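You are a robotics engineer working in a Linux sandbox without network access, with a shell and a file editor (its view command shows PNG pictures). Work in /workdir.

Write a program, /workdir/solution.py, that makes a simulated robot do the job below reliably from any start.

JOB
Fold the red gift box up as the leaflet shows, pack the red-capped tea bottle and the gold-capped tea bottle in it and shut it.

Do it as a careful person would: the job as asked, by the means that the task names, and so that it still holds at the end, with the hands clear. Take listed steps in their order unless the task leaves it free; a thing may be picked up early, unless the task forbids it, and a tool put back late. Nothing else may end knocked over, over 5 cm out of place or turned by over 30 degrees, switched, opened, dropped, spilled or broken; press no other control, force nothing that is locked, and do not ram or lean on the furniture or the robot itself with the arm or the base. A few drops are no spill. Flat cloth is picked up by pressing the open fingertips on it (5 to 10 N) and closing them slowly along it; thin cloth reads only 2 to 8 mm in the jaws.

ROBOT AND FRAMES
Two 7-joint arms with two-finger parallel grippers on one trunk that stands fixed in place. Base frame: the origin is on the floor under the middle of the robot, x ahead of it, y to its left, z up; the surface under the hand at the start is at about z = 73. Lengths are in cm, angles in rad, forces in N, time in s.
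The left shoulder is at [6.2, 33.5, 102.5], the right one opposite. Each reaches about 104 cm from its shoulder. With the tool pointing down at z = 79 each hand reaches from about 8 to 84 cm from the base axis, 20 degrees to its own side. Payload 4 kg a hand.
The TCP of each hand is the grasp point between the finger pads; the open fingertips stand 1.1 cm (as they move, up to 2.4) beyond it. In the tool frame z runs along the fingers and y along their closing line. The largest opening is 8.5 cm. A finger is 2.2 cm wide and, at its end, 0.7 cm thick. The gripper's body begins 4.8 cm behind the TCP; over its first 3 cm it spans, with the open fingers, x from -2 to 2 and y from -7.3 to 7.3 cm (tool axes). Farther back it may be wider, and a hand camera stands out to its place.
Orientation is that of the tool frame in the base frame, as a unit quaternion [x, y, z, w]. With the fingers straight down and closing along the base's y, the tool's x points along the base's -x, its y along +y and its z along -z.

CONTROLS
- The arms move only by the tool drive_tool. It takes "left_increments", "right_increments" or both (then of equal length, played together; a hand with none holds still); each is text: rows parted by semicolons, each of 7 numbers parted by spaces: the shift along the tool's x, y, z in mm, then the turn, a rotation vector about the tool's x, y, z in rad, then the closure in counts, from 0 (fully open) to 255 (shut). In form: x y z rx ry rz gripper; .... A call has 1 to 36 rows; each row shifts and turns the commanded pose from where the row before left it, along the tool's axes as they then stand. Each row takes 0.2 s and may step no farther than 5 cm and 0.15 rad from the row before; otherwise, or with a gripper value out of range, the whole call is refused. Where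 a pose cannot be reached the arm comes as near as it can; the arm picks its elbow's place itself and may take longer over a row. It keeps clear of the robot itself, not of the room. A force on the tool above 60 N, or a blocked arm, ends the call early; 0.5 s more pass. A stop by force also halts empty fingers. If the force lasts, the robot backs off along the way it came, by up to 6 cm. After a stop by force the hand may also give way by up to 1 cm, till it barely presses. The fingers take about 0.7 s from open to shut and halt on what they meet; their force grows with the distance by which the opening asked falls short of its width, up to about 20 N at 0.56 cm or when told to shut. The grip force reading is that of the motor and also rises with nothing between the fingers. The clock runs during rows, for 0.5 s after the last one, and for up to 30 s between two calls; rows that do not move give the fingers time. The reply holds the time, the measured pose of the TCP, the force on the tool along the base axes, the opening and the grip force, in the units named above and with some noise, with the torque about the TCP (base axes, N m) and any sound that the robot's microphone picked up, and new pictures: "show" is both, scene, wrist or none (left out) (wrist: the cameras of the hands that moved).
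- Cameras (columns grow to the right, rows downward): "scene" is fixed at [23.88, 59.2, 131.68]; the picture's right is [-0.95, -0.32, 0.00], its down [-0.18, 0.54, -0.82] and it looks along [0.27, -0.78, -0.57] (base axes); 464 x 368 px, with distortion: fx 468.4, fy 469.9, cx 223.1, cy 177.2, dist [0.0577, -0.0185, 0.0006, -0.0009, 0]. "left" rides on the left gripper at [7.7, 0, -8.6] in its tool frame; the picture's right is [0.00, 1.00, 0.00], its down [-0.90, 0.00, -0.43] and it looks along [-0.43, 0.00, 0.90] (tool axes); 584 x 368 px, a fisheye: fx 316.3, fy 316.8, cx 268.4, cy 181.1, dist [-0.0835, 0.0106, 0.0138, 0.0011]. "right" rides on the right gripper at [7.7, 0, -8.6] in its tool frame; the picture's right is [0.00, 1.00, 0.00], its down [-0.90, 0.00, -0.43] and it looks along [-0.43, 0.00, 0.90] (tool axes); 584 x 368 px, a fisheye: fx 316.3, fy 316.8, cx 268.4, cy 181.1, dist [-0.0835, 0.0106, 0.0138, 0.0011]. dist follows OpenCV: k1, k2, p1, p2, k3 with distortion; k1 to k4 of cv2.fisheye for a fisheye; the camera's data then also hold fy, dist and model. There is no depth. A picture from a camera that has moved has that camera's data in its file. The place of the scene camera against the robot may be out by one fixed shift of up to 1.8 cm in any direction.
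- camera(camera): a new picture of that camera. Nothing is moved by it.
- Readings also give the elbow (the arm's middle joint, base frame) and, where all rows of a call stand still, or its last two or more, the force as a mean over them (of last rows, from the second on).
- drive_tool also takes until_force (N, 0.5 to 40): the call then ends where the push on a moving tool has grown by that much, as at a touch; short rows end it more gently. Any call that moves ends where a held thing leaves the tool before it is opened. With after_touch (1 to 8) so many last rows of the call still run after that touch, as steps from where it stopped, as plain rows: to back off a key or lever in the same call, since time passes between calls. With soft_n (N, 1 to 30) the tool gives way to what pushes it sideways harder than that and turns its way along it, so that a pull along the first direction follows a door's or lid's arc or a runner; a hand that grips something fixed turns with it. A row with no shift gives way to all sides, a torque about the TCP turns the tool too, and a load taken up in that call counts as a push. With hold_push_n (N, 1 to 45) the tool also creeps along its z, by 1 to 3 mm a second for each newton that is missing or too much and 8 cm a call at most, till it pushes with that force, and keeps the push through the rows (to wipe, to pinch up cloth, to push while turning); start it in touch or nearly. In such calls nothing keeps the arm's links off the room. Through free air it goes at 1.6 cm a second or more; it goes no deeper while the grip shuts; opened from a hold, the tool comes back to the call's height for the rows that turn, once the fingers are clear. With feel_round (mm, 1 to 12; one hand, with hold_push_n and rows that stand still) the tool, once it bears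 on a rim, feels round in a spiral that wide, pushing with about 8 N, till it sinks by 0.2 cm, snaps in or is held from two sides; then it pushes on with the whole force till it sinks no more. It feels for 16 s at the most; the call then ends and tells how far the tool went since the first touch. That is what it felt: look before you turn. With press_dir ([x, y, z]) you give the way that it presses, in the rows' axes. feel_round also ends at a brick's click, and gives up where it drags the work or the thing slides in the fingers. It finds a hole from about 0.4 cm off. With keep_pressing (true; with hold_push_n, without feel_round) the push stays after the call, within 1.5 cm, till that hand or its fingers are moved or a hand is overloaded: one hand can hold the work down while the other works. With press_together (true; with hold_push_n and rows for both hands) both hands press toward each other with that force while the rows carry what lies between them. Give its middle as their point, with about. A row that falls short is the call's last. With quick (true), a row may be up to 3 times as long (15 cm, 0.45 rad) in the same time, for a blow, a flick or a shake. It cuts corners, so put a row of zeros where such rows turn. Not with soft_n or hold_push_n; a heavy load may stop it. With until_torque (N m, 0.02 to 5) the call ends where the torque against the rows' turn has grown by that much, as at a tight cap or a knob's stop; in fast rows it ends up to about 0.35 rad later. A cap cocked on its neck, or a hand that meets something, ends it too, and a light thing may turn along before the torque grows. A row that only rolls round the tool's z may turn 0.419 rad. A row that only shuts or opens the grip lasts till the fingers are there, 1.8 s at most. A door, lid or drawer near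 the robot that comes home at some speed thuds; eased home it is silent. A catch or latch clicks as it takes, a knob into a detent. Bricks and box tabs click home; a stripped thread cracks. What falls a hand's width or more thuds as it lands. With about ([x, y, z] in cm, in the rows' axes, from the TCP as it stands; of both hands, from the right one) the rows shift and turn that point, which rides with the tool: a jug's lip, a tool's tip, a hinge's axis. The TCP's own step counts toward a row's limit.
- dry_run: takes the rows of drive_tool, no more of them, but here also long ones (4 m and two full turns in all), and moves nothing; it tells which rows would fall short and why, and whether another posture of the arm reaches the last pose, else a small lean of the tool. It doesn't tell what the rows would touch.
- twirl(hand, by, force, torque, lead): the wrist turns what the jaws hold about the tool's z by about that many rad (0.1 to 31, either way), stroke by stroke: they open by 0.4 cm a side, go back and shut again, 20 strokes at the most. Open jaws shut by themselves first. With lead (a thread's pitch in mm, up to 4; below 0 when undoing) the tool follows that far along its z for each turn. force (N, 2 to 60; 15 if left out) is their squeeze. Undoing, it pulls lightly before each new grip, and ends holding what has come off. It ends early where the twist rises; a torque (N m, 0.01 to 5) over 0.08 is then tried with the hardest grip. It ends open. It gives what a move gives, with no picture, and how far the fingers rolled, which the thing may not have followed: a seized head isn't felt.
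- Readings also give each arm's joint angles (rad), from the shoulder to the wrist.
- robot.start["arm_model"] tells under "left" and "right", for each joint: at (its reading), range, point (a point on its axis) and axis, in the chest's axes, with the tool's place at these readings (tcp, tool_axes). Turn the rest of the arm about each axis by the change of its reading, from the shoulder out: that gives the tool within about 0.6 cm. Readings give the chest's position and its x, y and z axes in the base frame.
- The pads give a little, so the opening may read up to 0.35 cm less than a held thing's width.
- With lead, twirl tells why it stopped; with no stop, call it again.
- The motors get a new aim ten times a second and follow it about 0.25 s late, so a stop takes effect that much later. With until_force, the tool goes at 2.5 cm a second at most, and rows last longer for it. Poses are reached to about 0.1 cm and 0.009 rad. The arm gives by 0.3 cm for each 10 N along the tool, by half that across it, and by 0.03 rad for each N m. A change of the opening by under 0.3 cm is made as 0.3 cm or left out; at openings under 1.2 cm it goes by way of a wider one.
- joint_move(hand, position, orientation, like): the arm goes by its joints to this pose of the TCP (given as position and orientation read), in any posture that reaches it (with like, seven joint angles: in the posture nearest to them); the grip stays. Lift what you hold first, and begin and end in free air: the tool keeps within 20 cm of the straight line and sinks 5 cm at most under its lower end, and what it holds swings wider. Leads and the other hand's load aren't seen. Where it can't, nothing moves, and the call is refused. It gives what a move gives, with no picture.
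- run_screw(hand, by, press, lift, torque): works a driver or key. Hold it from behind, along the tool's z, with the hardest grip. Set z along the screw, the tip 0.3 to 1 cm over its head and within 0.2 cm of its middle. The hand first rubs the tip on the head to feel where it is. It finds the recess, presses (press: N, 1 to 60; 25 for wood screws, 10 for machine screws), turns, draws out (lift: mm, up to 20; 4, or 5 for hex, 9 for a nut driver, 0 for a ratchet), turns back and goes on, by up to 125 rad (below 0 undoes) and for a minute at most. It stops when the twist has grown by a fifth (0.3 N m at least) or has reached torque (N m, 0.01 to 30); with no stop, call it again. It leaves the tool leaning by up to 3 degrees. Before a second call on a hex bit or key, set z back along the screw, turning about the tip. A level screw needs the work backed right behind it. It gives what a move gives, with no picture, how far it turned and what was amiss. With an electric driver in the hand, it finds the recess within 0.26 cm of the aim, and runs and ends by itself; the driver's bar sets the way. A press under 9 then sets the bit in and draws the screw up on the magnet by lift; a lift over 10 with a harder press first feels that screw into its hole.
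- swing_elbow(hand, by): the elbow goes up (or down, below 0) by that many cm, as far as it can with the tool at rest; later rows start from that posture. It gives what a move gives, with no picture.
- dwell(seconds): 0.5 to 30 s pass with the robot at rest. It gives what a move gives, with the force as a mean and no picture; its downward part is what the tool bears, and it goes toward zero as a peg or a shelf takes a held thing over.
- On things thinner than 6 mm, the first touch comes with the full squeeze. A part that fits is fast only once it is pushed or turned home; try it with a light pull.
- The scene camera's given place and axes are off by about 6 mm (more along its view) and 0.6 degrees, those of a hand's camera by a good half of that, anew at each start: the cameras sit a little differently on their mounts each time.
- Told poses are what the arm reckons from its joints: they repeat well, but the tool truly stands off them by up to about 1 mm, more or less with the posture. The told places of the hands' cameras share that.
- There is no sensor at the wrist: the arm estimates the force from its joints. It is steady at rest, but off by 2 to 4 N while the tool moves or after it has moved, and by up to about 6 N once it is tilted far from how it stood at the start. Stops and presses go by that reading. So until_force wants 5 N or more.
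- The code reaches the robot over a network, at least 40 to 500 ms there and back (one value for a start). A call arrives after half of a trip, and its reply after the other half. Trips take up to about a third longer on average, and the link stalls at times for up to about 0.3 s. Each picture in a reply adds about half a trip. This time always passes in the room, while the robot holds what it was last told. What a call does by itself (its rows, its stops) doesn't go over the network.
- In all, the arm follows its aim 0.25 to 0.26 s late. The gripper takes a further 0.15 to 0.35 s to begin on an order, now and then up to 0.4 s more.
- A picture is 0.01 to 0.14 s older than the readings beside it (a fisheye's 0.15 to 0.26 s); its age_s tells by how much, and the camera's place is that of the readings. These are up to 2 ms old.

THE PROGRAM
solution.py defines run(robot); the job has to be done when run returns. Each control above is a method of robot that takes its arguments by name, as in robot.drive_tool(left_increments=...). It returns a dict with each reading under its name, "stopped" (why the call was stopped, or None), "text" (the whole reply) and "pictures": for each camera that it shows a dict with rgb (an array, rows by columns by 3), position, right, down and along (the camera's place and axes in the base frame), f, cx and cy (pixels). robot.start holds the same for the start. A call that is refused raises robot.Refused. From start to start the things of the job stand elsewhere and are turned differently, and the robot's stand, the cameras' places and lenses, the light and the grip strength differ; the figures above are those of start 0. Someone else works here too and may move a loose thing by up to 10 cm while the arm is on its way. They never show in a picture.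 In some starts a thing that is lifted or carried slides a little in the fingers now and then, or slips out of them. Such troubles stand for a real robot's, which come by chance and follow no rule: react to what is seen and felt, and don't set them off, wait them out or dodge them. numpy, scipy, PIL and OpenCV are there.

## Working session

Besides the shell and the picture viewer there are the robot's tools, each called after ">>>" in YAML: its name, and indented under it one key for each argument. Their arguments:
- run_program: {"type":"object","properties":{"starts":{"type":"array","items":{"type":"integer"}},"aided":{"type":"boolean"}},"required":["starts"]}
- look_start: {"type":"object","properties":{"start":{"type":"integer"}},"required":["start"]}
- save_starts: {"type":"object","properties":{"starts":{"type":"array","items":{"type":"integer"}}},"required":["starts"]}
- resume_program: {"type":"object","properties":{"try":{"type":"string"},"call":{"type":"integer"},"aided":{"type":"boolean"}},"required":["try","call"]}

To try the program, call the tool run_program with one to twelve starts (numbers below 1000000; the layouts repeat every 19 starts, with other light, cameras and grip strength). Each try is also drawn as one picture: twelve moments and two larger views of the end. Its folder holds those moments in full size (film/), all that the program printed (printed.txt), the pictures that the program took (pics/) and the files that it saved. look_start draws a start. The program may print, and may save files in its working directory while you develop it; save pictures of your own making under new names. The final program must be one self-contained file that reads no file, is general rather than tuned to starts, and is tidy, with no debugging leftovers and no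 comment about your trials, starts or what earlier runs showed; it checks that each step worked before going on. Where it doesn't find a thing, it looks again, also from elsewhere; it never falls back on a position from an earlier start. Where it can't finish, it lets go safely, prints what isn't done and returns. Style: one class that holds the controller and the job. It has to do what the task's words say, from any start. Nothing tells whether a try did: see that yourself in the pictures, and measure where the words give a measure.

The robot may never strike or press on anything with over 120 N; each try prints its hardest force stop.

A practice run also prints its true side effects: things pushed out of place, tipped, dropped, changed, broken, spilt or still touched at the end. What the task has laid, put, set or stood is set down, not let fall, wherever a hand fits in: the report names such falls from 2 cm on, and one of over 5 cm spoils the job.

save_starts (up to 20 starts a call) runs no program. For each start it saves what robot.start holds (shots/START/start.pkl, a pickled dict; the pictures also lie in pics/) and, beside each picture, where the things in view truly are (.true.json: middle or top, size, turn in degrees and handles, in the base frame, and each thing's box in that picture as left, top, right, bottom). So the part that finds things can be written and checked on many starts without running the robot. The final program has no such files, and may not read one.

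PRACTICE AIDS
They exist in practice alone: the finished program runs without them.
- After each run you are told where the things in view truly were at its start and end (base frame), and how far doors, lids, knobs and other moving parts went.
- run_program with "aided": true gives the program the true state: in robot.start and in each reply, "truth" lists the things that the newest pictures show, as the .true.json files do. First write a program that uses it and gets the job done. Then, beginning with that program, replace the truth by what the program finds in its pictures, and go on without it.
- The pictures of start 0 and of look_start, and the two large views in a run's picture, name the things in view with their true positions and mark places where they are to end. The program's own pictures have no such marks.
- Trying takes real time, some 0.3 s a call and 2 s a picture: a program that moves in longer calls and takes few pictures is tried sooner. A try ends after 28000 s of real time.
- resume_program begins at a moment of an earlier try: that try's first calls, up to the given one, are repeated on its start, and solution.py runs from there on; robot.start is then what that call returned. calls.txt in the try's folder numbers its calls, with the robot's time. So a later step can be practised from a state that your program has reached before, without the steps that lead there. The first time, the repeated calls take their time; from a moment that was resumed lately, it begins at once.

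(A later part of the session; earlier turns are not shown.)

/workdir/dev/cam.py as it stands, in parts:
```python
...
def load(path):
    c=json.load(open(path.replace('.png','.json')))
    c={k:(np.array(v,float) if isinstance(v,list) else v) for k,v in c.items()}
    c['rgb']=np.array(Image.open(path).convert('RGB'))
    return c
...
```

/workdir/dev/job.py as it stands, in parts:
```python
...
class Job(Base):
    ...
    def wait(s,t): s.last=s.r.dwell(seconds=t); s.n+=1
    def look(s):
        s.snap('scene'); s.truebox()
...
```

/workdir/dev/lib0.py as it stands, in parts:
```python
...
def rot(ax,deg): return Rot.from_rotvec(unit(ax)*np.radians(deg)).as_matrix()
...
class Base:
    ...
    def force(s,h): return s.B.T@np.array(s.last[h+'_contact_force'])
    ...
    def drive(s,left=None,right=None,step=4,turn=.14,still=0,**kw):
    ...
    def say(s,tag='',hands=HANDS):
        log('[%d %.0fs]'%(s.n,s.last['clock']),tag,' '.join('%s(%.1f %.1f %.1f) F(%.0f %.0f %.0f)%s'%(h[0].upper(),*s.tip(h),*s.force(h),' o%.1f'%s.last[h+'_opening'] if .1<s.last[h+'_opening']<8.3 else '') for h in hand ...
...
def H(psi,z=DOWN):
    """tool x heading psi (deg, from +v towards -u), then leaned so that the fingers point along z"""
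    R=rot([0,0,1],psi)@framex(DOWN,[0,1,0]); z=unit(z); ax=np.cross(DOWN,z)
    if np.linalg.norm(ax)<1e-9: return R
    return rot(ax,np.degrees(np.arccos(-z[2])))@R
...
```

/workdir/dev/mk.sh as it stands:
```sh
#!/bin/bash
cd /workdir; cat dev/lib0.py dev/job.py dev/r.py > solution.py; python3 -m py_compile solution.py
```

```bash
cd /workdir && ls pics runs runs/034* runs/034*/pics runs/034*/film && cat dev/crease.py dev/sim.py dev/t3.py
```

```text
pics:
a.png
lay.png
m1.png
m2.png
m_left.png
m_right.png
s.png

runs:
002_start0
003_start2
004_start2
005_start2
006_start2
007_start2
008_start2
009_start2
010_start2
011_start13
012_start13
013_start6
014_start13
015_start13
016_start13
017_start13
018_start2
019_start2
020_start12
020_start2
020_start21
020_start40
020_start7
021_start5
022_start5
023_start5
024_start5
025_start5
026_start5
027_start5
028_start5
029_start5
030_start5
031_start5
032_start5
033_start5
034_start5

runs/034_start5:
calls.txt
film
film.png
log.txt
pics
printed.txt
solution.py

runs/034_start5/film:
00_528s.png
01_528s.png
02_529s.png
03_529s.png
04_529s.png
05_557s.png
06_557s.png
07_558s.png
08_558s.png
09_558s.png
10_558s.png
11_558s.png

runs/034_start5/pics:
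252_scene.json
252_scene.png
270_scene.json
270_scene.png
import numpy as np
W={'front wall':18.6,'back wall':18.6,'lid':17,'tuck flap':15.9,'ear':6.15,'wing':12.2,'outer wall':13.4,'wall top':12.8,'inner wall':12.8}
class Crease:
    def __init__(s,sim):
        s.m,s.d,s.qa=sim.m,sim.d,sim.qa; s.j=np.array([s.m.joint(n).id for n in sim.J]); s.dof=s.m.jnt_dofadr[s.j]
        s.w=np.array([[v for k,v in W.items() if n.endswith(k)][0] for n in sim.J])/18.6
        s.top=np.zeros(len(s.j)); s.r=np.zeros(len(s.j)); s.m.dof_frictionloss[s.dof]=.027*s.w
        s.m.dof_solref[s.dof]=[.004,1]; s.m.dof_solimp[s.dof,:2]=[.99,.999]; s.m.dof_armature[s.dof]=3e-5; s.tick()
    def tick(s):
        q=np.degrees(s.d.qpos[s.qa]); s.top=np.maximum(s.top,abs(q))
        for g in (1,-1):
            a=g*q; r=g*s.r; on=a>9
            r=np.where(on,np.maximum(r,.46*(a-10)),r); r=np.where(on&(.59*(a-9)>r),r+(.59*(a-9)-r)*.02/3.5,r); s.r=g*r
        s.m.qpos_spring[s.qa]=np.radians(s.r)
        s.m.jnt_stiffness[s.j]=s.w*np.interp(s.top,[16,25,40,53,68,83,125,180],[1.5,1.3,.85,.56,.42,.34,.25,.22])
    def state(s): return s.top.copy(),s.r.copy()
    def restore(s,x): s.top,s.r=x[0].copy(),x[1].copy()
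"""My own rough model of the cell, for planning clearances offline."""
import numpy as np, mujoco, pickle, json, cv2, sys, os
from scipy.spatial import ConvexHull
from scipy.spatial.transform import Rotation as Rot
sys.path.insert(0,'/workdir/dev')
from kin import Arm
from PIL import Image
HANDS=('left','right')
PAR=dict(mu_f=.4,mu_t=.4,mu_b=.4,k=.15,yld=25,fl=0.002,dens=.06,hull=True,bm=.3,lim=None)
T=.28
def s_(v): return ' '.join('%.5f'%x for x in np.ravel(v))
class Model:
    def __init__(s,par): s.assets=[]; s.n=0; s.par=par
    def mesh(s,V,attr=''):
        s.n+=1; s.assets.append('<mesh name="m%d" vertex="%s"/>'%(s.n,s_(np.array(V)/100)))
        return '<geom type="mesh" mesh="m%d" %s/>'%(s.n,attr)
    def box(s,lo,hi,attr=''):
        lo,hi=np.array(lo,float),np.array(hi,float)
        return '<geom type="box" pos="%s" size="%s" %s/>'%(s_((lo+hi)/200),s_(abs(hi-lo)/200),attr)
    def hand(s,h,i):
        A='class="hand%d"'%i
        def disc(y,z,r,x): return [(a*x,y+r*np.cos(t),z+r*np.sin(t)) for a in(-1,1) for t in np.arange(8)*np.pi/4+np.pi/8]
        ring=lambda r,z:[(r*np.cos(t),r*np.sin(t),z) for t in np.arange(10)*np.pi/5]
        x='<body name="%s" gravcomp="1"><freejoint name="%s"/><inertial pos="0 0 0" mass="2" diaginertia=".02 .02 .02"/><site name="%s_tcp"/>'%(h,h,h)
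        x+=s.mesh(ring(3.75,-10.2)+ring(3.75,-14)+[(a*1.6,b*2.3,-4.9) for a in(-1,1) for b in(-1,1)]+[(a*1.6,b*4.2,-8.2) for a in(-1,1) for b in(-1,1)],A+' name="%s_palm"'%h)
        x+=s.mesh(ring(3.9,-14)+ring(4.2,-33),A+' name="%s_wrist" rgba=".8 .8 .8 1"'%h)
        x+=s.box([-5.6,-1.7,-12.4],[-3,1.7,-8.4],A+' name="%s_plug"'%h)
        x+=s.mesh([(a,b*1.3,c) for a,c in((6.3,-9.1),(8.6,-8.0),(9.9,-10.8),(7.7,-11.9),(3.7,-12.8),(3.7,-11.6)) for b in(-1,1)],A+' name="%s_cam"'%h)
        x+=s.mesh([(a,b*4.5,c) for a,c in((3,-15),(8.5,-16),(8.5,-19),(3,-22)) for b in(-1,1)],A+' name="%s_vis" rgba=".8 .8 .8 1"'%h)
        for sd,q in(('a','1 0 0 0'),('b','0 0 0 1')):
            n=h+sd; J='axis="1 0 0" damping=".05" armature=".002"'
            x+='<body quat="%s" gravcomp="1"><joint name="%s" pos="0 .0132 -.0775" %s/><inertial pos="0 .03 -.05" mass=".03" diaginertia="1e-5 1e-5 1e-5"/>'%(q,n,J)
            x+=s.mesh(disc(1.32,-7.75,.6,1.9)+disc(5.02,-3.35,.55,1.7),A+' name="%s_link"'%n)
            x+='<body gravcomp="1"><joint name="%sf" pos="0 .0502 -.0335" %s/><inertial pos="0 .05 -.02" mass=".03" diaginertia="1e-5 1e-5 1e-5"/>'%(n,J)
            x+=s.box([-1.1,4.26,-2.65],[1.1,4.98,1.1],A+' name="%s_pad" rgba=".45 .45 .45 1"'%n)
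            back=[(a*.7,b,c) for a in(-1,1) for b in(4.9,5.55) for c in(.55,-3)]
            kn=disc(5.02,-3.35,.55,1.3)+disc(6.82,-4,.5,1.3)
            if s.par['hull']: x+=s.mesh(back+kn,A+' name="%s_back"'%n)
            else: x+=s.mesh(back,A+' name="%s_back"'%n)+s.mesh(kn,A+' name="%s_kn"'%n)
            x+='</body></body>'
            x+='<body quat="%s" gravcomp="1"><joint name="%sd" pos="0 .0306 -.0835" %s/><inertial pos="0 .05 -.07" mass=".03" diaginertia="1e-5 1e-5 1e-5"/>'%(q,n,J)
            x+=s.mesh(disc(6.21,-8.76,.55,1.6)+disc(6.82,-4,.5,1.6),A+' name="%s_coup"'%n)+s.mesh(disc(3.06,-8.35,.7,.6)+disc(6.21,-8.5,.7,.6),A+' name="%s_drv"'%n)+'</body>'
        return x+'</body><body name="%s_m" mocap="true"><site name="%s_aim"/></body>'%(h,h)
    def blank(s):
        def slab(P,name):
            P=np.array(P,float)
            if P.shape==(2,2): return s.box([*P[0],-T/2],[*P[1],T/2],'class="card" name="%s"'%name)
            return s.mesh([(a,b,c) for a,b in P for c in(-T/2,T/2)],'class="card" name="%s"'%name)
        s.joints=[]
        def flap(name,piv,ax,P,inner=''):
            s.joints.append(name)
            return '<body name="%s"><joint name="%s" pos="%s 0" axis="%s" class="crease"/>%s%s</body>'%(name,name,s_(np.array(piv)/100),s_(ax),slab(P,name),inner)
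        x='<body name="box"><freejoint name="box"/>'+slab([[-9.6,-6.7],[9.6,6.7]],'base')
        fe='';be='';wi=''
        for g,n in((-1,'left'),(1,'right')):
            m=lambda P:[(g*a,b) for a,b in P]; ax=[0,-g,0]
            ear=[(9.3,7.05),(15.2,7.1),(15.5,7.4),(15.5,11.6),(13.3,13.0),(9.3,13.2)]
            be+=flap(n+' back ear',[g*9.3,10],ax,m(ear)); fe+=flap(n+' front ear',[g*9.3,-10],ax,m([(a,-b) for a,b in ear]))
            wi+=flap(n+' lid wing',[g*8.5,20],ax,m([(8.5,13.7),(10,14.1),(12.4,16.4),(14.1,19.2),(14.1,23.8),(8.5,25.9)]))
            inn=flap(n+' inner wall',[g*17.02,0],ax,m([(17.02,-6.4),(23.5,-6.1),(23.5,6.1),(17.02,6.4)]))
            x+=flap(n+' outer wall',[g*9.62,0],ax,m([(9.62,-6.75),(16.33,6.75)]),flap(n+' wall top',[g*16.33,0],ax,m([(16.33,-6.4),(17.02,6.4)]),inn))
        x+=flap('front wall',[0,-6.7],[-1,0,0],[[-9.3,-13.3],[9.3,-6.7]],fe)
        tuck=flap('tuck flap',[0,26.45],[1,0,0],[(-7.95,26.45),(7.95,26.45),(7.95,31.2),(7.5,32.1),(6.6,32.5),(-6.6,32.5),(-7.5,32.1),(-7.95,31.2)])
        x+=flap('back wall',[0,6.7],[1,0,0],[[-9.3,6.7],[9.3,13.4]],be+flap('lid',[0,13.4],[1,0,0],[[-8.5,13.4],[8.5,26.45]],wi+tuck))
        return x+'</body>'
    def bottle(s,n,col):
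        x='<body name="%s"><freejoint name="%s"/><inertial pos="0 0 -.012" mass="%g" diaginertia="5e-4 5e-4 1.2e-4"/>'%(n,n,s.par['bm'])
        x+='<geom class="bot" name="%s_body" type="cylinder" size=".0285 .054" pos="0 0 -.019" rgba=".8 .8 .3 1"/>'%n
        x+=s.mesh([(r*np.cos(t),r*np.sin(t),z) for r,z in((2.8,3.5),(1.8,5.5)) for t in np.arange(12)*np.pi/6],'class="bot" name="%s_sh" rgba=".8 .8 .3 1"'%n)
        return x+'<geom class="bot" name="%s_cap" type="cylinder" size=".0197 .011" pos="0 0 .066" rgba="%s"/></body>'%(n,col)
    def xml(s,edge):
        p=s.par
        body=s.hand('left',0)+s.hand('right',1)+s.blank()+s.bottle('red','.9 .1 .1 1')+s.bottle('gold','.9 .7 .1 1')
        body+=s.box([edge,-60,69],[edge+68,110,73],'name="table" rgba=".7 .55 .35 1" contype="16" conaffinity="15" friction="%g" priority="1" solref=".004 1" solimp=".95 .99 .001"'%p['mu_t'])
        act='';eq=''
        for h in HANDS:
            for k in range(6):
                g=[0]*6; g[k]=1; kp=[3500,3500,2800,33,33,33][k]
                act+='<position site="%s_tcp" refsite="%s_aim" gear="%s" kp="%g" kv="%g"/>'%(h,h,s_(g),kp,kp*.07)
            act+='<position name="%s_g" joint="%sa" kp="20" kv="1" forcerange="-2.2 2.2"/>'%(h,h)
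            E='solref=".004 1" solimp=".98 .999 .001"'
            eq+='<joint joint1="%sb" joint2="%sa" %s/>'%(h,h,E)
            for sd in 'ab': eq+='<joint joint1="%sf" joint2="%s" polycoef="0 -1 0 0 0" %s/><joint joint1="%sd" joint2="%s" %s/>'%(h+sd,h+sd,E,h+sd,h+sd,E)
        return '''<mujoco><compiler angle="radian"/><option timestep=".002" integrator="implicitfast" cone="elliptic" impratio="10"><flag multiccd="enable"/></option>
<default><default class="card"><geom density="%g" friction="%g" rgba=".8 .2 .2 1" contype="4" conaffinity="15" solref=".004 1" solimp=".95 .99 .001"/></default>
<default class="bot"><geom friction=".6" contype="8" conaffinity="15" condim="4" solref=".004 1" solimp=".95 .99 .001"/></default>
<default class="crease"><joint stiffness="%g" damping=".002" armature="2e-5" frictionloss="%g" range="-2 3.1"/></default>
<default class="hand0"><geom friction="%g .01" condim="4" priority="2" contype="1" conaffinity="14" rgba=".2 .2 .25 1" solref=".004 1" solimp=".95 .99 .001"/></default>
<default class="hand1"><geom friction="%g .01" condim="4" priority="2" contype="2" conaffinity="13" rgba=".2 .25 .2 1" solref=".004 1" solimp=".95 .99 .001"/></default></default>
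<asset>%s</asset><worldbody>%s</worldbody><equality>%s</equality><actuator>%s</actuator></mujoco>'''%(p['dens']/T*1000,p['mu_b'],p['k'],p['fl'],p['mu_f'],p['mu_f'],''.join(s.assets),body,eq,act)
def ang_of(op): return np.arctan2(3.7,4.4)-np.arcsin((op/2-.56)/5.749)
def op_of(a): return 2*(5.749*np.sin(np.arctan2(3.7,4.4)-a)+.56)
EDGE=[20,26,29,27.5,29,29,25,30.5,25.5,31,33.5,35,25,36,27,35,24.5,29,29.5]
class Refused(Exception): pass
class Sim:
    Refused=Refused
    def __init__(s,start=2,box=None,bottles=None,**par):
        s.par={**PAR,**par}; st=pickle.load(open('/workdir/shots/%d/start.pkl'%start,'rb')); th={}
        for c in ['scene','left','right']:
            for t in json.load(open('/workdir/shots/%d/pics/000_%s.true.json'%(start,c)))['things']: th[t['name']]=t
        M=Model(s.par); s.m=m=mujoco.MjModel.from_xml_string(M.xml(EDGE[start])); s.d=d=mujoco.MjData(m); s.J=M.joints
        s.qa=np.array([m.joint(n).qposadr[0] for n in s.J]); s.edge=EDGE[start]
        b=th['red gift box']; box=box or (*b['centre'][:2],b['yaw'])
        s.put('box',[box[0],box[1],73+T/2],Rot.from_euler('z',box[2],degrees=True).as_matrix())
        for i,n in enumerate(('red','gold')): s.put(n,[*(bottles[i] if bottles else th[n+'-capped tea bottle']['centre'][:2]),80.3],np.eye(3))
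        s.arm={h:Arm(st,h) for h in HANDS}; s.q={h:np.array(st[h+'_joint angles']) for h in HANDS}
        s.cmd={}; s.g={h:0 for h in HANDS}; s.notes=[]; s.st=st; s.latched={}; s.films=[]; s.every=None; s.touch={}; s.views=None
        for h in HANDS:
            s.cmd[h]=(np.array(st[h+'_position']),Rot.from_quat(st[h+'_orientation']).as_matrix()); s.put(h,*s.cmd[h]); s.aim(h,*s.cmd[h])
        s.setup(); s.advance(.2); s.start={**st,**s.reply(None)}
    def setup(s):
        if os.path.exists('/workdir/dev/crease.py'):
            import crease; s.crease=crease.Crease(s)
        else: s.crease=None
    def fold(s,**a):
        for i,n in enumerate(s.J):
            for k,v in a.items():
                if k.replace('_',' ') in n: s.d.qpos[s.qa[i]]=np.radians(v); s.crease.r[i]=v; s.crease.top[i]=v/.6
        s.advance(.1); s.start={**s.st,**s.reply(None)}
    def put(s,n,p,R):
        a=s.m.joint(n).qposadr[0]; s.d.qpos[a:a+3]=np.array(p)/100; s.d.qpos[a+3:a+7]=Rot.from_matrix(R).as_quat(scalar_first=True)
    def aim(s,h,p,R):
        i=s.m.body(h+'_m').mocapid[0]; s.d.mocap_pos[i]=np.array(p)/100; mujoco.mju_mat2Quat(s.d.mocap_quat[i],np.ascontiguousarray(R).ravel())
    def pose(s,n): b=s.d.body(n); return b.xpos*100,b.xmat.reshape(3,3).copy()
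    def force(s,h):
        i=HANDS.index(h)*7; a=s.m.joint(h).dofadr[0]; return -s.d.qfrc_actuator[a:a+3].copy()
    def tick(s):
        m,d=s.m,s.d
        for h in HANDS:
            i=HANDS.index(h)*7+6; want=ang_of(8.55*(1-s.g[h]/255)-(.5 if s.g[h]==255 else 0))
            d.ctrl[i]+=np.clip(want-d.ctrl[i],-.024,.024)
        if s.crease: s.crease.tick()
        else:
            q=d.qpos[s.qa]; y=np.radians(s.par['yld']); m.qpos_spring[s.qa]=np.clip(m.qpos_spring[s.qa],q-y,q+y)
        mujoco.mj_step(m,d,10)
    def advance(s,t):
        for _ in range(int(round(t/.02))): s.tick()
    def contacts(s):
        f=np.zeros(6); out={}
        for i in range(s.d.ncon):
            c=s.d.contact[i]; a,b=s.m.geom(c.geom1).name,s.m.geom(c.geom2).name
            ha=a.startswith(HANDS) and '_' in a; hb=b.startswith(HANDS) and '_' in b
            if ha or hb:
                mujoco.mj_contactForce(s.m,s.d,i,f); k=(a,b) if ha else (b,a)
                out[k]=out.get(k,0)+f[0]
        return out
    def ikrow(s,h,p,R):
        A=s.arm[h]; pref=s.q[h].copy(); pref[2]*=.9
        q,e=A.ik(p,R,s.q[h],pref=None,it=30)
        s.q[h]=q; P=A.fk(q)[2]
        if e>.3: s.notes.append('%s hand OUT OF REACH %.1f q=%s'%(h,e,np.round(q,2)))
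        if np.linalg.norm(P[5]-P[1])<25.5: s.notes.append('%s wrist near shoulder'%h)
        if min(P[3][2],P[5][2])<84: s.notes.append('%s arm low: elbow z %.0f wrist z %.0f'%(h,P[3][2],P[5][2]))
    def drive_tool(s,left_increments=None,right_increments=None,show=None,until_force=None,**kw):
        rows={h:[np.array(r.split(),float) for r in t.split(';')] for h,t in zip(HANDS,(left_increments,right_increments)) if t}
        stop=None; f0={h:s.force(h) for h in HANDS}
        for i in range(len(next(iter(rows.values())))):
            old=dict(s.cmd); n=10
            if until_force: n=max(10,int(max(np.linalg.norm(r[i][:3]) for r in rows.values())/25/.02))
            for h,r in rows.items():
                if np.linalg.norm(r[i][:3])>50.01 or np.linalg.norm(r[i][3:6])>(.42 if np.abs(r[i][3:5]).max()<1e-6 else .1501): raise Refused('row too long')
                s.g[h]=r[i][6]
            for j in range(1,n+1):
                for h,r in rows.items():
                    p,R=old[h]; s.cmd[h]=(p+R@r[i][:3]/10*j/n,R@Rot.from_rotvec(r[i][3:6]*j/n).as_matrix()); s.aim(h,*s.cmd[h])
                s.tick()
                if j%2==0:
                    con=s.contacts()
                    for k,v in con.items(): s.touch[k]=max(s.touch.get(k,0),v)
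                    for h in rows:
                        F=sum(v for k,v in con.items() if k[0].startswith(h)) 
                        net=np.linalg.norm(s.net(h))
                        if net>60: stop='the force on the tool passed its limit'
                        if until_force and np.linalg.norm(s.net(h)-f0[h])>until_force: stop='the force on the tool changed by as much as was asked'
                    if stop: break
            for h in rows: s.ikrow(h,*s.cmd[h])
            s.rowcount=getattr(s,'rowcount',0)+1
            if s.every and s.rowcount%s.every==0: s.snap()
            if stop:
                for h in rows: s.cmd[h]=s.pose(h); s.aim(h,*s.cmd[h])
                break
        s.advance(.6); return s.reply(stop)
    def net(s,h):
        a=s.m.joint(h).dofadr[0]; return s.d.qfrc_constraint[a:a+3].copy()
    def joint_move(s,hand,position,orientation,like=None):
        p,R=np.array(position),Rot.from_quat(orientation).as_matrix(); A=s.arm[hand]
        s.q[hand],e=A.ik(p,R,like if like is not None else s.q[hand],it=200); s.cmd[hand]=(p,R); s.put(hand,p,R); s.aim(hand,p,R); s.advance(.2); return s.reply(None)
    def dwell(s,seconds): s.advance(seconds); return s.reply(None)
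    def camera(s,camera): return {**s.reply(None),'pictures':{camera:None}}
    def reply(s,stop):
        r={'stopped':stop,'clock':s.d.time,'pictures':{}}
        for h in HANDS:
            p,R=s.pose(h); r[h+'_position']=list(p); r[h+'_orientation']=list(Rot.from_matrix(R).as_quat()); r[h+'_contact_force']=list(s.net(h))
            r[h+'_opening']=max(0,op_of(s.d.joint(h+'a').qpos[0])); r[h+'_joint angles']=[round(float(x),2) for x in s.q[h]]; r[h+'_elbow']=[round(float(x)) for x in s.arm[h].fk(s.q[h])[2][3]]
        p,R=s.pose('box'); tr=[{'name':'red gift box','centre':[round(float(x),2) for x in p],'yaw':round(float(np.degrees(np.arctan2(R[1,0],R[0,0]))),1),'tilt':round(np.degrees(np.arccos(min(1,R[2,2]))))}]
        tr+=[{'name':'red gift box '+n,'now':float(np.degrees(s.d.qpos[a]))} for n,a in zip(s.J,s.qa)]
        for n in('red','gold'):
            p,R=s.pose(n); tr+=[{'name':n+'-capped tea bottle','centre':list(p)},{'name':n+' bottle cap','centre':list(p+R[:,2]*6.9)}]
        r['truth']=tr; lines=list(dict.fromkeys(n[:22] for n in s.notes)); lines=[[m for m in s.notes if m.startswith(l)][-1] for l in lines]
        t=['%s>%s %.0f'%(a.replace('left','L').replace('right','R'),b,v) for (a,b),v in s.touch.items() if v>.05 and (not a.endswith(('pad','back')) or s.par.get('all'))]
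        r['text']='\n'.join(['clock']+lines+(['touch: '+', '.join(t)] if t else [])+([stop] if stop else [])); s.notes=[]; s.touch={}
        return r
    # ---------------------------------------------------------------- drawing
    def faces(s):
        if not hasattr(s,'hulls'):
            s.hulls=[]
            for g in range(s.m.ngeom):
                t=s.m.geom_type[g]; z=s.m.geom_size[g]
                if t==6: V=np.array([(a,b,c) for a in(-1,1) for b in(-1,1) for c in(-1,1)])*z
                elif t==5: V=np.array([(z[0]*np.cos(a),z[0]*np.sin(a),c*z[1]) for a in np.arange(14)*np.pi/7 for c in(-1,1)])
                else: i=s.m.geom_dataid[g]; V=s.m.mesh_vert[s.m.mesh_vertadr[i]:s.m.mesh_vertadr[i]+s.m.mesh_vertnum[i]]
                V=np.array(V,float)*100; Hh=ConvexHull(V); F={}
                for e,tri in zip(Hh.equations,Hh.simplices): F.setdefault(tuple(np.round(e[:3],2)+0.),set()).update(tri)
                fl=[]
                for n,idx in F.items():
                    P=V[list(idx)]; c=P.mean(0); a=P[0]-c; b=np.cross(n,a); fl.append((np.array(n),P[np.argsort(np.arctan2((P-c)@b,(P-c)@a))]))
                s.hulls.append(fl)
        for g,fl in enumerate(s.hulls):
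            R=s.d.geom_xmat[g].reshape(3,3); p=s.d.geom_xpos[g]*100
            for n,P in fl: yield g,R@n,P@R.T+p
    def draw(s,az,el,centre=(0,2,8),w=44,size=(440,380)):
        """orthographic view in the box's frame; az 0 looks from the front"""
        if not hasattr(s,'ref') or s.par.get('follow',True):
            p,R=s.pose('box'); y=np.arctan2(R[1,0],R[0,0]); s.ref=(np.array([p[0],p[1],73]),Rot.from_euler('z',y).as_matrix())
        O,B=s.ref; a,e=np.radians([az,el]); fw=B@np.array([-np.sin(a)*np.cos(e),np.cos(a)*np.cos(e),-np.sin(e)]); rt=B@np.array([np.cos(a),np.sin(a),0]); dn=np.cross(fw,rt)
        C=np.array([rt,dn,fw]); c=O+B@centre; k=size[0]/w; img=np.full((size[1],size[0],3),235,np.uint8); Z=np.full(img.shape[:2],1e9,np.float32); ID=np.zeros(img.shape[:2],np.int32); n_=0
        for g,n,P in s.faces():
            nc=C@n
            if nc[2]>-1e-3: continue
            Q=(P-c)@C.T; uv=Q[:,:2]*k+np.array(size)/2; lo=np.maximum(np.floor(uv.min(0)).astype(int),0); hi=np.minimum(np.ceil(uv.max(0)).astype(int)+1,size)
            if (hi<=lo).any(): continue
            mk=np.zeros((hi[1]-lo[1],hi[0]-lo[0]),np.uint8); cv2.fillConvexPoly(mk,np.round((uv-lo)*16).astype(np.int32),1,shift=4)
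            z=Q[0,2]-(nc[0]*(np.arange(lo[0],hi[0])[None]-uv[0,0])+nc[1]*(np.arange(lo[1],hi[1])[:,None]-uv[0,1]))/k/nc[2]; z=np.clip(z,Q[:,2].min(),Q[:,2].max())
            sl=(slice(lo[1],hi[1]),slice(lo[0],hi[0])); w_=(mk>0)&(z<Z[sl]); Z[sl][w_]=z[w_]; ID[sl][w_]=g+1
            img[sl][w_]=np.clip(s.m.geom_rgba[g,:3]*255*(.7+.6*max(0,nc@[-.35,-.5,-.79]))+15,0,255)
        ed=(ID!=np.roll(ID,1,0))|(ID!=np.roll(ID,1,1)); img[ed]=img[ed]//2
        return img
    def snap(s,tag='',views=None):
        ims=[s.draw(*v) for v in (views or s.views or [(30,30)])]
        cv2.putText(ims[0],'%s %.0fs'%(tag,s.d.time),(4,14),0,.5,(0,0,255),1); s.films+=ims
    def save(s,path='/workdir/pics/s.png',cols=4):
        f=s.films+[np.zeros_like(s.films[0])]*(-len(s.films)%cols)
        Image.fromarray(np.vstack([np.hstack(f[i:i+cols]) for i in range(0,len(f),cols)])).save(path)
    def state(s): return (s.d.qpos.copy(),s.d.qvel.copy(),s.d.ctrl.copy(),s.m.qpos_spring.copy(),dict(s.cmd),dict(s.g),dict(s.q),s.crease.state() if s.crease else None)
    def restore(s,x):
        s.d.qpos[:],s.d.qvel[:],s.d.ctrl[:],s.m.qpos_spring[:]=x[:4]; s.cmd,s.g,s.q=dict(x[4]),dict(x[5]),dict(x[6])
        if s.crease: s.crease.restore(x[7])
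        for h in HANDS: s.aim(h,*s.cmd[h])
        s.advance(.04); s.start={**s.st,**s.reply(None)}
import sys,time,pickle; sys.path.insert(0,'/workdir/dev')
import lib0; from lib0 import *; lib0.log=print; log=print
from sim import Sim
exec(open('/workdir/dev/job.py').read())
def prise(s,h,pivot,inward,radius,R,top=55,pre=1.3,nudge=.4):
    """sim only: path without contact, then the flap is set against the finger"""
    pivot=np.array([*pivot,MID]); d=np.array([*inward,0.]); axis=np.cross(Z,d)
    key=lambda a,pre,dz=0:s.K(pivot+rot(axis,a)@(-d*radius-Z*MID)+d*(pre-1.1)+Z*dz,R)
    s.drive(**{h:[key(0,-1.3,8),key(0,-1.3,0.05)]}); s.shot('edge'); s.drive(**{h:[key(a,-.5,-a/70) for a in (0,20,top)]})
    u,v=pivot[:2]; lr='left ' if u<0 else 'right '
    if v>25: s.r.fold(tuck=55)
    elif v>20: s.r.fold(**{lr+'lid':55})
    elif v<-6: s.r.fold(front_wall=55)
    elif abs(u)>15: s.r.fold(**{lr+'wall top':3,lr+'inner':45})
    else: s.r.fold(**{lr+'outer':55})
Job.prise=prise
exec(open(sys.argv[1]).read())
```

View /workdir/start0/pics/000_scene.png

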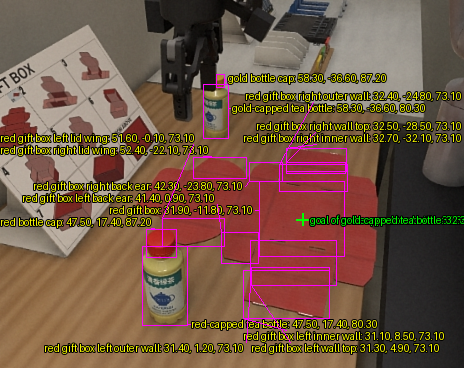

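```bash
cd /workdir && cut -c1-200 runs/028_start5/log.txt; for i in 033 034; do echo == $i; cut -c1-200 runs/${i}_start5/log.txt; done; grep -h -i "wall top\|inner wall" shots/5/pics/000_scene.true.json | head -5; python3 -c "
import json
for t in json.load(open('shots/5/pics/000_scene.true.json'))['things']:
    if 'right' in t['name'] or t['name']=='red gift box': print({k:v for k,v in t.items() if k!='box'})
"
```

```text
[4 394s] hold L(11.9 0.1 0.3) F(-6 -7 24) o7.3 | @50.1,-0.2,-90 Lbear=87 Lfear=88 Rbear=90 Rfear=89 Rtop=0.7 Rwing=94 bwall=66 fwall=70 tuck=101
   joints [0.848, 1.045, 0.168, 1.138, -0.232, 0.948, -2.203] [-0.436, 0.63, -0.89, 1.691, 0.543, 1.089, -2.194] [30.5, 5.99, 123.5] [27.8, -44.02, 136.79]
[7 400s] nudge R(24.6 -0.1 0.4) F(14 2 1) | Rin=2.0 Rtop=2.1
[8 401s] off R(25.7 -0.2 0.4) F(1 1 1) | Rin=1.2 Rtop=1.1
[9 404s] push R(24.6 -0.1 -0.0) F(18 -0 6) | 
[10 407s] lift20 R(24.0 -0.1 2.5) F(14 2 5) | @50.1,-0.1,-90 Rin=13 Rtop=12
[11 410s] lift40 R(22.1 -0.1 4.6) F(6 1 4) | Rin=39 Rtop=14
[13 418s] over R(15.0 -0.1 5.5) F(2 0 2) | @50.1,-0.2,-90 Rin=104 Rtop=11
[14 422s] rest R(27.9 -0.1 16.0) F(1 1 0) | Rin=59 Rtop=2.7
[19 434s] hold L(-3.5 -0.4 0.5) F(-3 -6 28) o6.3 | Lwing=93
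[22 447s] over R(11.5 -0.1 1.8) F(1 -0 3) | @50.2,-0.2,-90 Rin=155 Rtop=11
[23 450s] rest R(19.5 -0.1 3.0) F(1 0 1) | Rin=91 Rtop=2.8
[24 453s] push R(18.2 -0.2 0.0) F(16 -0 4) | Rin=106
[25 457s] 45 R(15.5 -0.1 5.6) F(13 -2 12) | @50.2,-0.1,-90 Rin=95 Rout=48 Rtop=4.1
[27 464s] up R(11.7 0.1 6.9) F(9 -5 34) | @50.3,0.0,-90 Rin=93 Rout=80 Rtop=-4.1
[28 467s] rest R(25.0 -0.2 9.0) F(-1 1 1) | @50.3,0.1,-90 Rout=36 Rtop=2.5
[32 476s] ears L(-7.3 -0.0 7.8) F(1 -3 5) o7.2 | @50.3,0.0,-90
[33 479s] brace L(-7.2 -0.0 6.4) F(-0 -3 25) o2.2 | bwall=85 fwall=92
   joints [-0.803, 1.672, -1.107, 1.731, -0.11, 0.597, 2.054] [-0.489, 0.709, -1.351, 1.761, 0.724, 1.286, -1.044] [34.5, 63.79, 98.8] [29.2, -46.51, 134.91]
[35 485s] flip25 R(-0.0 8.8 12.4) F(2 -2 2) | lid=-13
[36 487s] flip55 R(-0.1 11.5 10.6) F(1 -1 5) | lid=-44
[37 489s] flip95 R(-0.0 12.7 7.1) F(1 0 6) | lid=-86
[38 496s] over R(-0.0 12.7 7.0) F(0 0 5) | 
[39 501s] rest R(14.1 -6.0 20.1) F(0 0 1) | lid=-54
[40 504s] open R(10.9 -1.2 7.2) F(2 1 1) | Rout=43
[41 507s] 90 R(6.9 -2.0 7.7) F(3 1 -0) | Rout=83
   joints [-0.803, 1.674, -1.107, 1.73, -0.108, 0.599, 2.054] [-0.539, 1.051, -0.953, 2.119, 0.86, -0.005, -0.73] [34.53, 63.8, 98.72] [36.72, -52.3, 123.9]
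[42 508s] roll90 R(7.4 -1.8 6.3) F(3 -0 -0) o6.0 | Rin=94 Rout=85
[43 510s] roll105 R(7.3 -1.6 5.5) F(2 1 3) o5.2 | Rin=106 Rout=88 Rtop=3.5
[44 511s] roll120 R(7.7 -1.6 4.8) F(0 0 1) o4.4 | Rin=120 Rtop=4.9
[45 512s] roll135 R(8.1 -1.4 4.3) F(0 0 5) o3.5 | Rin=134 Rtop=6.2
[46 514s] roll150 R(8.3 -1.4 3.9) F(-1 -2 4) o2.7 | Rfear=90 Rin=140 Rout=90 Rtop=10
[47 515s] roll170 R(8.5 -1.4 3.7) F(-6 -3 7) o2.1 | @50.3,0.0,-89 Rin=135 Rtop=24
[48 517s] squeeze R(9.0 -1.3 3.3) F(-3 -4 8) o1.1 | Rin=126 Rtop=49
   joints [-0.801, 1.674, -1.107, 1.731, -0.112, 0.597, 2.051] [1.098, 0.721, 0.508, 2.19, -0.265, -0.098, -0.496] [34.52, 63.71, 98.68] [19.3, -8.29, 133.9]
[50 519s] pull R(9.1 -1.3 3.1) F(-1 -5 19) o0.9 | Rin=122 Rtop=58
[51 520s] open R(9.4 -1.2 2.7) F(-0 -0 2) o3.0 | Rtop=47
[52 522s] done R(22.1 -4.0 18.2) F(1 1 1) o3.0 | Rin=123 Rtop=39
[53 522s] end L(-7.0 -0.1 6.4) F(2 -2 25) o2.2 R(22.2 -4.6 18.2) F(1 1 1) o3.0 | 
== 033
[8 295s] end L(-30.2 -5.1 29.5) F(1 -1 1) R(4.0 0.0 10.0) F(-1 1 1) o3.0 | @50.0,-0.2,-90 Lbear=-0.5 Lwing=93 Rbear=-0.5 Rtop=0.8 Rwing=94 bwall=68 fwall=75 tuck=101
== 034
[2 532s] start R(9.2 0.4 2.4) F(1 -1 7) o3.0 | @50.3,0.0,-89 Lbear=86 Lfear=88 Rbear=90 Rfear=90 Rin=120 Rout=90 Rtop=47 bwall=86 fwall=91
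[3 534s] press1.0 R(9.1 0.4 2.1) F(3 -4 24) o3.0 | Rin=95 Rtop=73
[4 535s] press0.6 R(9.1 0.4 2.0) F(4 -6 33) o3.0 | Rin=93 Rtop=74
[5 536s] press0.2 R(9.1 0.4 2.0) F(6 -8 41) o3.0 | Rin=92 Rtop=75
[6 538s] press-0.2 R(9.1 0.4 1.9) F(7 -9 47) o3.0 | Rin=91 Rout=89 Rtop=76
[7 542s] held R(9.1 0.4 2.0) F(7 -9 47) o3.0 | 
[8 544s] op2.0 R(8.8 0.5 1.9) F(3 -7 44) o2.1 | Rbear=91 Rin=89 Rout=90 Rtop=78
[9 546s] op1.3 R(8.8 0.5 1.9) F(3 -7 42) o2.1 | Rin=91
[10 548s] op0.0 R(8.8 0.5 1.9) F(3 -8 42) o2.0 | Rin=92 Rtop=77
[11 549s] dz0.4 R(8.8 0.5 1.9) F(1 -6 37) o2.0 | 
[12 550s] dz0.8 R(8.8 0.5 1.9) F(-0 -4 28) o2.0 | Rbear=90 Rin=93 Rtop=76
[13 552s] dz0.0 R(8.8 0.5 1.9) F(3 -7 43) o1.9 | 
[14 553s] dz-0.3 R(8.8 0.5 1.9) F(4 -8 50) o1.9 | @50.4,0.0,-89 Rin=94
[15 554s] open R(8.9 0.5 1.9) F(4 -8 47) o3.0 | Rin=93
[16 555s] up R(9.3 0.5 3.6) F(1 -1 2) o3.0 | Rin=102 Rout=89 Rtop=62
[18 558s] end L(-7.0 -0.1 6.4) F(0 -1 26) o2.2 R(22.0 -4.1 18.1) F(-1 0 0) o3.0 | @50.3,0.0,-89 Lwing=93 Rin=104 Rtop=58 lid=-53
{"time_s": 0.0, "things": [{"name": "red gift box", "centre": [44.6, -0.3, 73.1], "size": [19.2, 13.4, 0.3], "yaw": -62.0, "tilt": 0, "foot_top_z": [73.0, 73.3], "box": [210, 192, 244, 221]}, {"name": "red-capped tea bottle", "centre": [37.5, 29.9, 80.3], "size": [5.8, 5.6, 14.6], "yaw": -120.0, "tilt": 0, "foot_top_z": [73.0, 87.6], "box": [202, 231, 218, 261]}, {"name": "red gift box inside", "top": [45.0, -0.1, 73.3], "size": [14.8, 10.7], "yaw": -62.0}, {"name": "gold-capped tea bottle", "centre": [44.8, -33.6, 80.3], "size": [5.8, 5.6, 14.6], "yaw": 114.0, "tilt": 0, "foot_top_z": [73.0, 87.6], "box": [249, 144, 261, 156]}, {"name": "gold bottle cap", "centre": [44.8, -33.6, 87.2], "size": [4.0, 3.9, 1.6], "yaw": 114.0, "tilt": 0, "foot_top_z": [86.3, 88.0], "box": [251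, 138, 260, 146]}, {"name": "red bottle cap", "centre": [37.5, 29.9, 87.2], "size": [4.0, 3.9, 1.6], "yaw": -120.0, "tilt": 0, "foot_top_z": [86.3, 88.0], "box": [205, 224, 216, 234]}, {"name": "red gift box right inner wall", "centre": [54.2, -18.2, 73.1], "handles": [[55.4, -20.4, 73.1]], "moves": "turns", "axis": [-0.88, -0.47, 0.0], "pivot": [52.7, -15.3, 73.1], "now": 0.0, "shut_open": [90.0, 0.0], "box": [210, 174, 237, 183]}, {"name": "red gift box right wall top", "centre": [52.5, -15.0, 73.1], "moves": "turns", "axis": [-0.88, -0.47, 0.0], "pivot": [52.4, -14.7, 73.1], "now": 0.0, "shut_open": [90.0, 0.0], "box": [210, 182, 238, 184]}, {"name": "red gift box left back ear", "centre": [47.5, 15.2, 73.1], "handles": [[46.0, 17.2, 73.1]], "moves": "turns", "axis": [0.88, 0.47, 0.0], "pivot": [49.1, 12.7, 73.1], "now": 0.0, "shut_open": [90.0, 0.0], "box": [196, 221, 211, 231]}, {"name": "red gift box left lid wing", "centre": [57.0, 18.9, 73.1], "handles": [[57.1, 21.8, 73.1]], "moves": "turns", "axis": [0.88, 0.47, 0.0], "pivot": [58.0, 16.5, 73.1], "now": 0.0, "shut_open": [90.0, 0.0], "box": [166, 220, 195, 231]}, {"name": "red gift box right outer wall", "centre": [50.8, -11.8, 73.1], "moves": "turns", "axis": [-0.88, -0.47, 0.0], "pivot": [49.2, -8.8, 73.1], "now": 0.0, "shut_open": [90.0, 0.0], "box": [209, 183, 240, 193]}, {"name": "red gift box right front ear", "centre": [41.7, -15.9, 73.1], "handles": [[43.2, -17.9, 73.1]], "moves": "turns", "axis": [-0.88, -0.47, 0.0], "pivot": [40.1, -13.3, 73.1], "now": -0.0, "shut_open": [90.0, 0.0], "box": [239, 184, 254, 192]}, {"name": "red gift box back wall", "centre": [53.5, 4.4, 73.1], "moves": "turns", "axis": [0.47, -0.88, 0.0], "pivot": [50.5, 2.9, 73.1], "now": -0.0, "shut_open": [90.0, 0.0], "box": [195, 193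, 211, 221]}, {"name": "red gift box lid", "centre": [62.2, 9.1, 73.1], "moves": "turns", "axis": [0.47, -0.88, 0.0], "pivot": [56.4, 6.0, 73.1], "now": -0.0, "shut_open": [90.0, 0.0], "box": [164, 195, 196, 221]}, {"name": "red gift box left outer wall", "centre": [38.4, 11.1, 73.1], "moves": "turns", "axis": [0.88, 0.47, 0.0], "pivot": [40.0, 8.1, 73.1], "now": 0.0, "shut_open": [90.0, 0.0], "box": [211, 220, 246, 231]}, {"name": "red gift box left wall top", "centre": [36.7, 14.4, 73.1], "moves": "turns", "axis": [0.88, 0.47, 0.0], "pivot": [36.9, 14.0, 73.1], "now": 0.0, "shut_open": [90.0, 0.0], "box": [216, 231, 245, 233]}]}
{'name': 'red gift box', 'centre': [44.6, -0.3, 73.1], 'size': [19.2, 13.4, 0.3], 'yaw': -62.0, 'tilt': 0, 'foot_top_z': [73.0, 73.3]}
{'name': 'red gift box right inner wall', 'centre': [54.2, -18.2, 73.1], 'handles': [[55.4, -20.4, 73.1]], 'moves': 'turns', 'axis': [-0.88, -0.47, 0.0], 'pivot': [52.7, -15.3, 73.1], 'now': 0.0, 'shut_open': [90.0, 0.0]}
{'name': 'red gift box right wall top', 'centre': [52.5, -15.0, 73.1], 'moves': 'turns', 'axis': [-0.88, -0.47, 0.0], 'pivot': [52.4, -14.7, 73.1], 'now': 0.0, 'shut_open': [90.0, 0.0]}
{'name': 'red gift box right outer wall', 'centre': [50.8, -11.8, 73.1], 'moves': 'turns', 'axis': [-0.88, -0.47, 0.0], 'pivot': [49.2, -8.8, 73.1], 'now': 0.0, 'shut_open': [90.0, 0.0]}
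{'name': 'red gift box right front ear', 'centre': [41.7, -15.9, 73.1], 'handles': [[43.2, -17.9, 73.1]], 'moves': 'turns', 'axis': [-0.88, -0.47, 0.0], 'pivot': [40.1, -13.3, 73.1], 'now': -0.0, 'shut_open': [90.0, 0.0]}
```

```bash
cd /workdir && for i in 029 030 031 032; do echo == $i; cut -c1-170 runs/${i}_start5/log.txt; done; tail -22 runs/032_start5/solution.py
```

```text
== 029
[3 526s] press7.2 R(9.4 0.1 7.4) F(4 -0 8) | @50.3,0.0,-89 Lbear=86 Lfear=88 Rbear=90 Rfear=90 Rin=116 Rout=89 Rtop=37 Rwing=94 bwall=86 fwall=92
[4 528s] press6.8 R(9.3 0.1 7.4) F(4 0 13) | Rin=114 Rtop=39
[5 529s] press6.4 R(9.3 0.1 7.3) F(4 -3 20) | Rin=108 Rtop=45
[6 530s] press6.0 R(9.2 0.1 7.2) F(4 -3 24) | Rin=100 Rout=90 Rtop=54
[7 532s] press5.6 R(9.1 0.1 7.1) F(4 -5 31) | Rin=94 Rtop=65
[9 533s] end L(-7.0 -0.1 6.4) F(1 -2 25) o2.2 R(16.0 0.0 15.9) F(1 1 1) | Lwing=93 Rin=96 Rtop=41
== 030
[2 521s] press2.0 R(9.3 -1.6 2.9) F(3 -16 41) o0.9 | @50.3,0.0,-89 Lbear=86 Lfear=88 Rbear=90 Rfear=90 Rin=120 Rout=90 Rtop=60 bwall=86 fwall=91
[3 522s] press1.4 R(9.3 -1.3 2.3) F(4 -15 41) o0.9 | 
[4 524s] press0.9 R(9.3 -1.2 2.0) F(4 -13 42) o0.9 | Rin=119 Rtop=61
[5 525s] press0.5 R(9.3 -1.1 1.6) F(4 -11 43) o0.9 | 
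[6 528s] wait R(9.3 -1.1 1.6) F(4 -11 43) o0.9 | Rin=118 Rtop=62
[7 529s] open R(9.5 -1.1 1.8) F(0 1 1) o3.0 | Rtop=53
[9 532s] end L(-7.0 -0.1 6.4) F(1 -2 26) o2.2 R(22.3 -3.9 17.3) F(1 1 1) o3.0 | Lwing=93 Rin=118 Rtop=46 lid=-53
== 031
[2 531s] start R(9.3 0.4 3.3) F(1 1 1) o3.0 | @50.3,0.0,-89 Lbear=86 Lfear=88 Lwing=93 Rbear=90 Rin=120 Rout=90 Rtop=46 bwall=86 fwall=91
[3 533s] press2.8 R(9.3 0.4 2.9) F(-0 1 3) o3.0 | 
[4 534s] press2.4 R(9.3 0.5 2.5) F(1 1 2) o3.0 | Rin=121
[5 536s] press2.0 R(9.3 0.5 2.4) F(2 0 9) o3.0 | 
[6 537s] press1.6 R(9.2 0.5 2.3) F(2 -2 16) o3.0 | Rin=117 Rtop=50
[7 538s] press1.2 R(9.2 0.5 2.2) F(3 -3 21) o3.0 | Rin=103 Rtop=64
[8 540s] press0.8 R(9.1 0.4 2.0) F(2 -5 27) o3.0 | Rin=93 Rtop=74
[9 542s] op2.4 R(9.1 0.5 2.0) F(2 -5 28) o2.5 | Rin=95
[10 543s] op2.0 R(9.1 0.5 2.0) F(2 -6 28) o2.0 | Rin=98
[11 545s] op1.6 R(9.0 0.5 2.0) F(2 -3 27) o1.6 | Rin=100 Rtop=73
[12 546s] op1.3 R(9.0 0.5 2.0) F(2 -3 27) o1.6 | Rin=101
[13 548s] op1.0 R(9.1 0.5 2.0) F(3 -3 28) o1.5 | Rin=102 Rtop=72
[14 550s] op0.0 R(9.3 0.5 2.0) F(2 -2 28) o1.1 | Rin=110 Rtop=69
[15 551s] open R(9.3 0.5 3.6) F(1 2 2) o3.0 | @50.2,-0.3,-89 t2 Lbear=85 Lfear=86 Lout=2.0 Rin=111 Rtop=60
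[17 553s] end L(-7.2 -0.1 6.4) F(2 -3 23) o2.2 R(21.8 -4.0 18.1) F(1 1 2) o3.0 | @50.2,-0.3,-89 t1 Rtop=55 lid=-53
== 032
[5 562s] end L(-7.2 -0.1 6.4) F(2 -3 23) o2.2 R(4.6 -4.5 6.9) F(1 1 2) o3.0 | @50.2,-0.3,-89 t1 Lbear=84 Lfear=85 Lout=1.7 Rbear=90 Rfear=90 Rin=104 Rout=89 Rtop=49 bwall
        def both(a,r,z,b):
            top=np.interp(a,[135,180],[0,75]); ridge=hinge([(9.62,0,7.54)],(9.62,0,6.85),-Y,top)[0]
            p=hinge([ridge-Z*r,-X],ridge,Y,180-a); q=p[0]+p[1]*MID
            d=np.array([9.72-q[0],(q[2]-z)/np.cos(np.radians(b*back))]); return key(9.72,z,np.degrees(np.arctan2(d[1],d[0])),np.linalg.norm(d),b)
        s.drive(**{w:[key(26,16,30,8.5),key(26,7,45,8.5),key(19,3.6,50,8.5),wall(45,5.4,50)]},still=1); s.say('open',[w]); s.shot('open')
        s.drive(**{w:[wall(*a) for a in ((60,5.2,50,.15),(75,5,48,.3),(89,4.6,45,.5))]},step=.7,still=1); s.say('90',[w]); s.shot('90'); s.joints()
        for a in ((90,4.8,4.6,.7),(105,4.8,4.3,.8),(120,4.6,4,.9),(135,4.4,3.8,1),(150,4.2,3.6,1),(170,4,3.2,1)):
            s.drive(**{w:both(*a)},step=.5,turn=.08,still=2,until_force=30); s.say('roll%d'%a[0],[w])
            if a[0] in(120,150): s.shot('roll%d'%a[0])
        R=rot(X,back)@H(0)
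        s.drive(**{w:s.K([9.28*g,V,2.9],R,0)},step=.5,still=3); s.say('squeeze',[w]); s.shot('squeeze'); s.joints(); s.snap('scene')
        s.drive(**{w:s.K([9.28*g,V,2.3],R,0)},step=.3,still=3); s.say('pull',[w])
        s.drive(**{w:s.K([9.28*g,V,2.6],R,3)},still=2); s.say('open',[w])
        s.drive(**{w:[s.K([9.28*g,V-3,9],R,3),s.K([22*g,-4,18],H(0),3)]}); s.say('done',[w])
    def side(s,g):
        s.inner(g); P=s.outer(g); s.drive(**{SIDE[-g]:[P(2),P(14)],SIDE[g]:s.K([20*g,-6,20],H(0))}); s.brace(-g); s.flip(SIDE[g]); s.roll(g)
def run(robot):
    j=Job(robot); j.look()
    R=H(90)
    j.drive(right=[j.K([10,-2,16],R,6),j.K([5,-1,10],R,6),j.K([5,-1,3],R,6)],still=2); j.snap('right')
    R=H(0)
    j.drive(right=[j.K([5,-2,14],H(90),6),j.K([4,-4,12],R,6),j.K([4.5,-4.5,7],R,3)],still=2); j.snap('right'); j.say('end')
```

```bash
cd /workdir && cat > dev/r.py <<'E'
def run(robot):
    j=Job(robot); j.look(); g=1; R=rot(X,38)@H(0)
    K=lambda z,op,u=9.28:j.K([u*g,.5,z],R,op)
    j.drive(right=[K(4,3),K(2.6,3)],step=.5,still=1); j.say('start',['right'])
    j.drive(right=K(2.6,1.6),still=3); j.say('1.6',['right'])
    j.drive(right=K(2.6,1.6,9.7),still=2); j.say('out',['right'])
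    j.drive(right=K(2.2,1.6,10.1),step=.3,still=2); j.say('out',['right'])
    for z in np.arange(1.6,-3,-.4):
        j.drive(right=K(z,1.6,10.2),step=.3,still=2); j.say('press%.1f'%z,['right'])
        if j.force('right')[2]>46: break
    j.wait(4); j.say('held',['right'])
    j.drive(right=K(2.6,1.6,9.5),still=2); j.say('up',['right'])
    j.drive(right=K(2.6,3),still=3); j.say('open',['right'])
    j.drive(right=[j.K([9.28*g,-4,9],R,3),j.K([22*g,-4,18],H(0),3)]); j.look(); j.say('end')
E
dev/mk.sh
```

```text
(no output)
```

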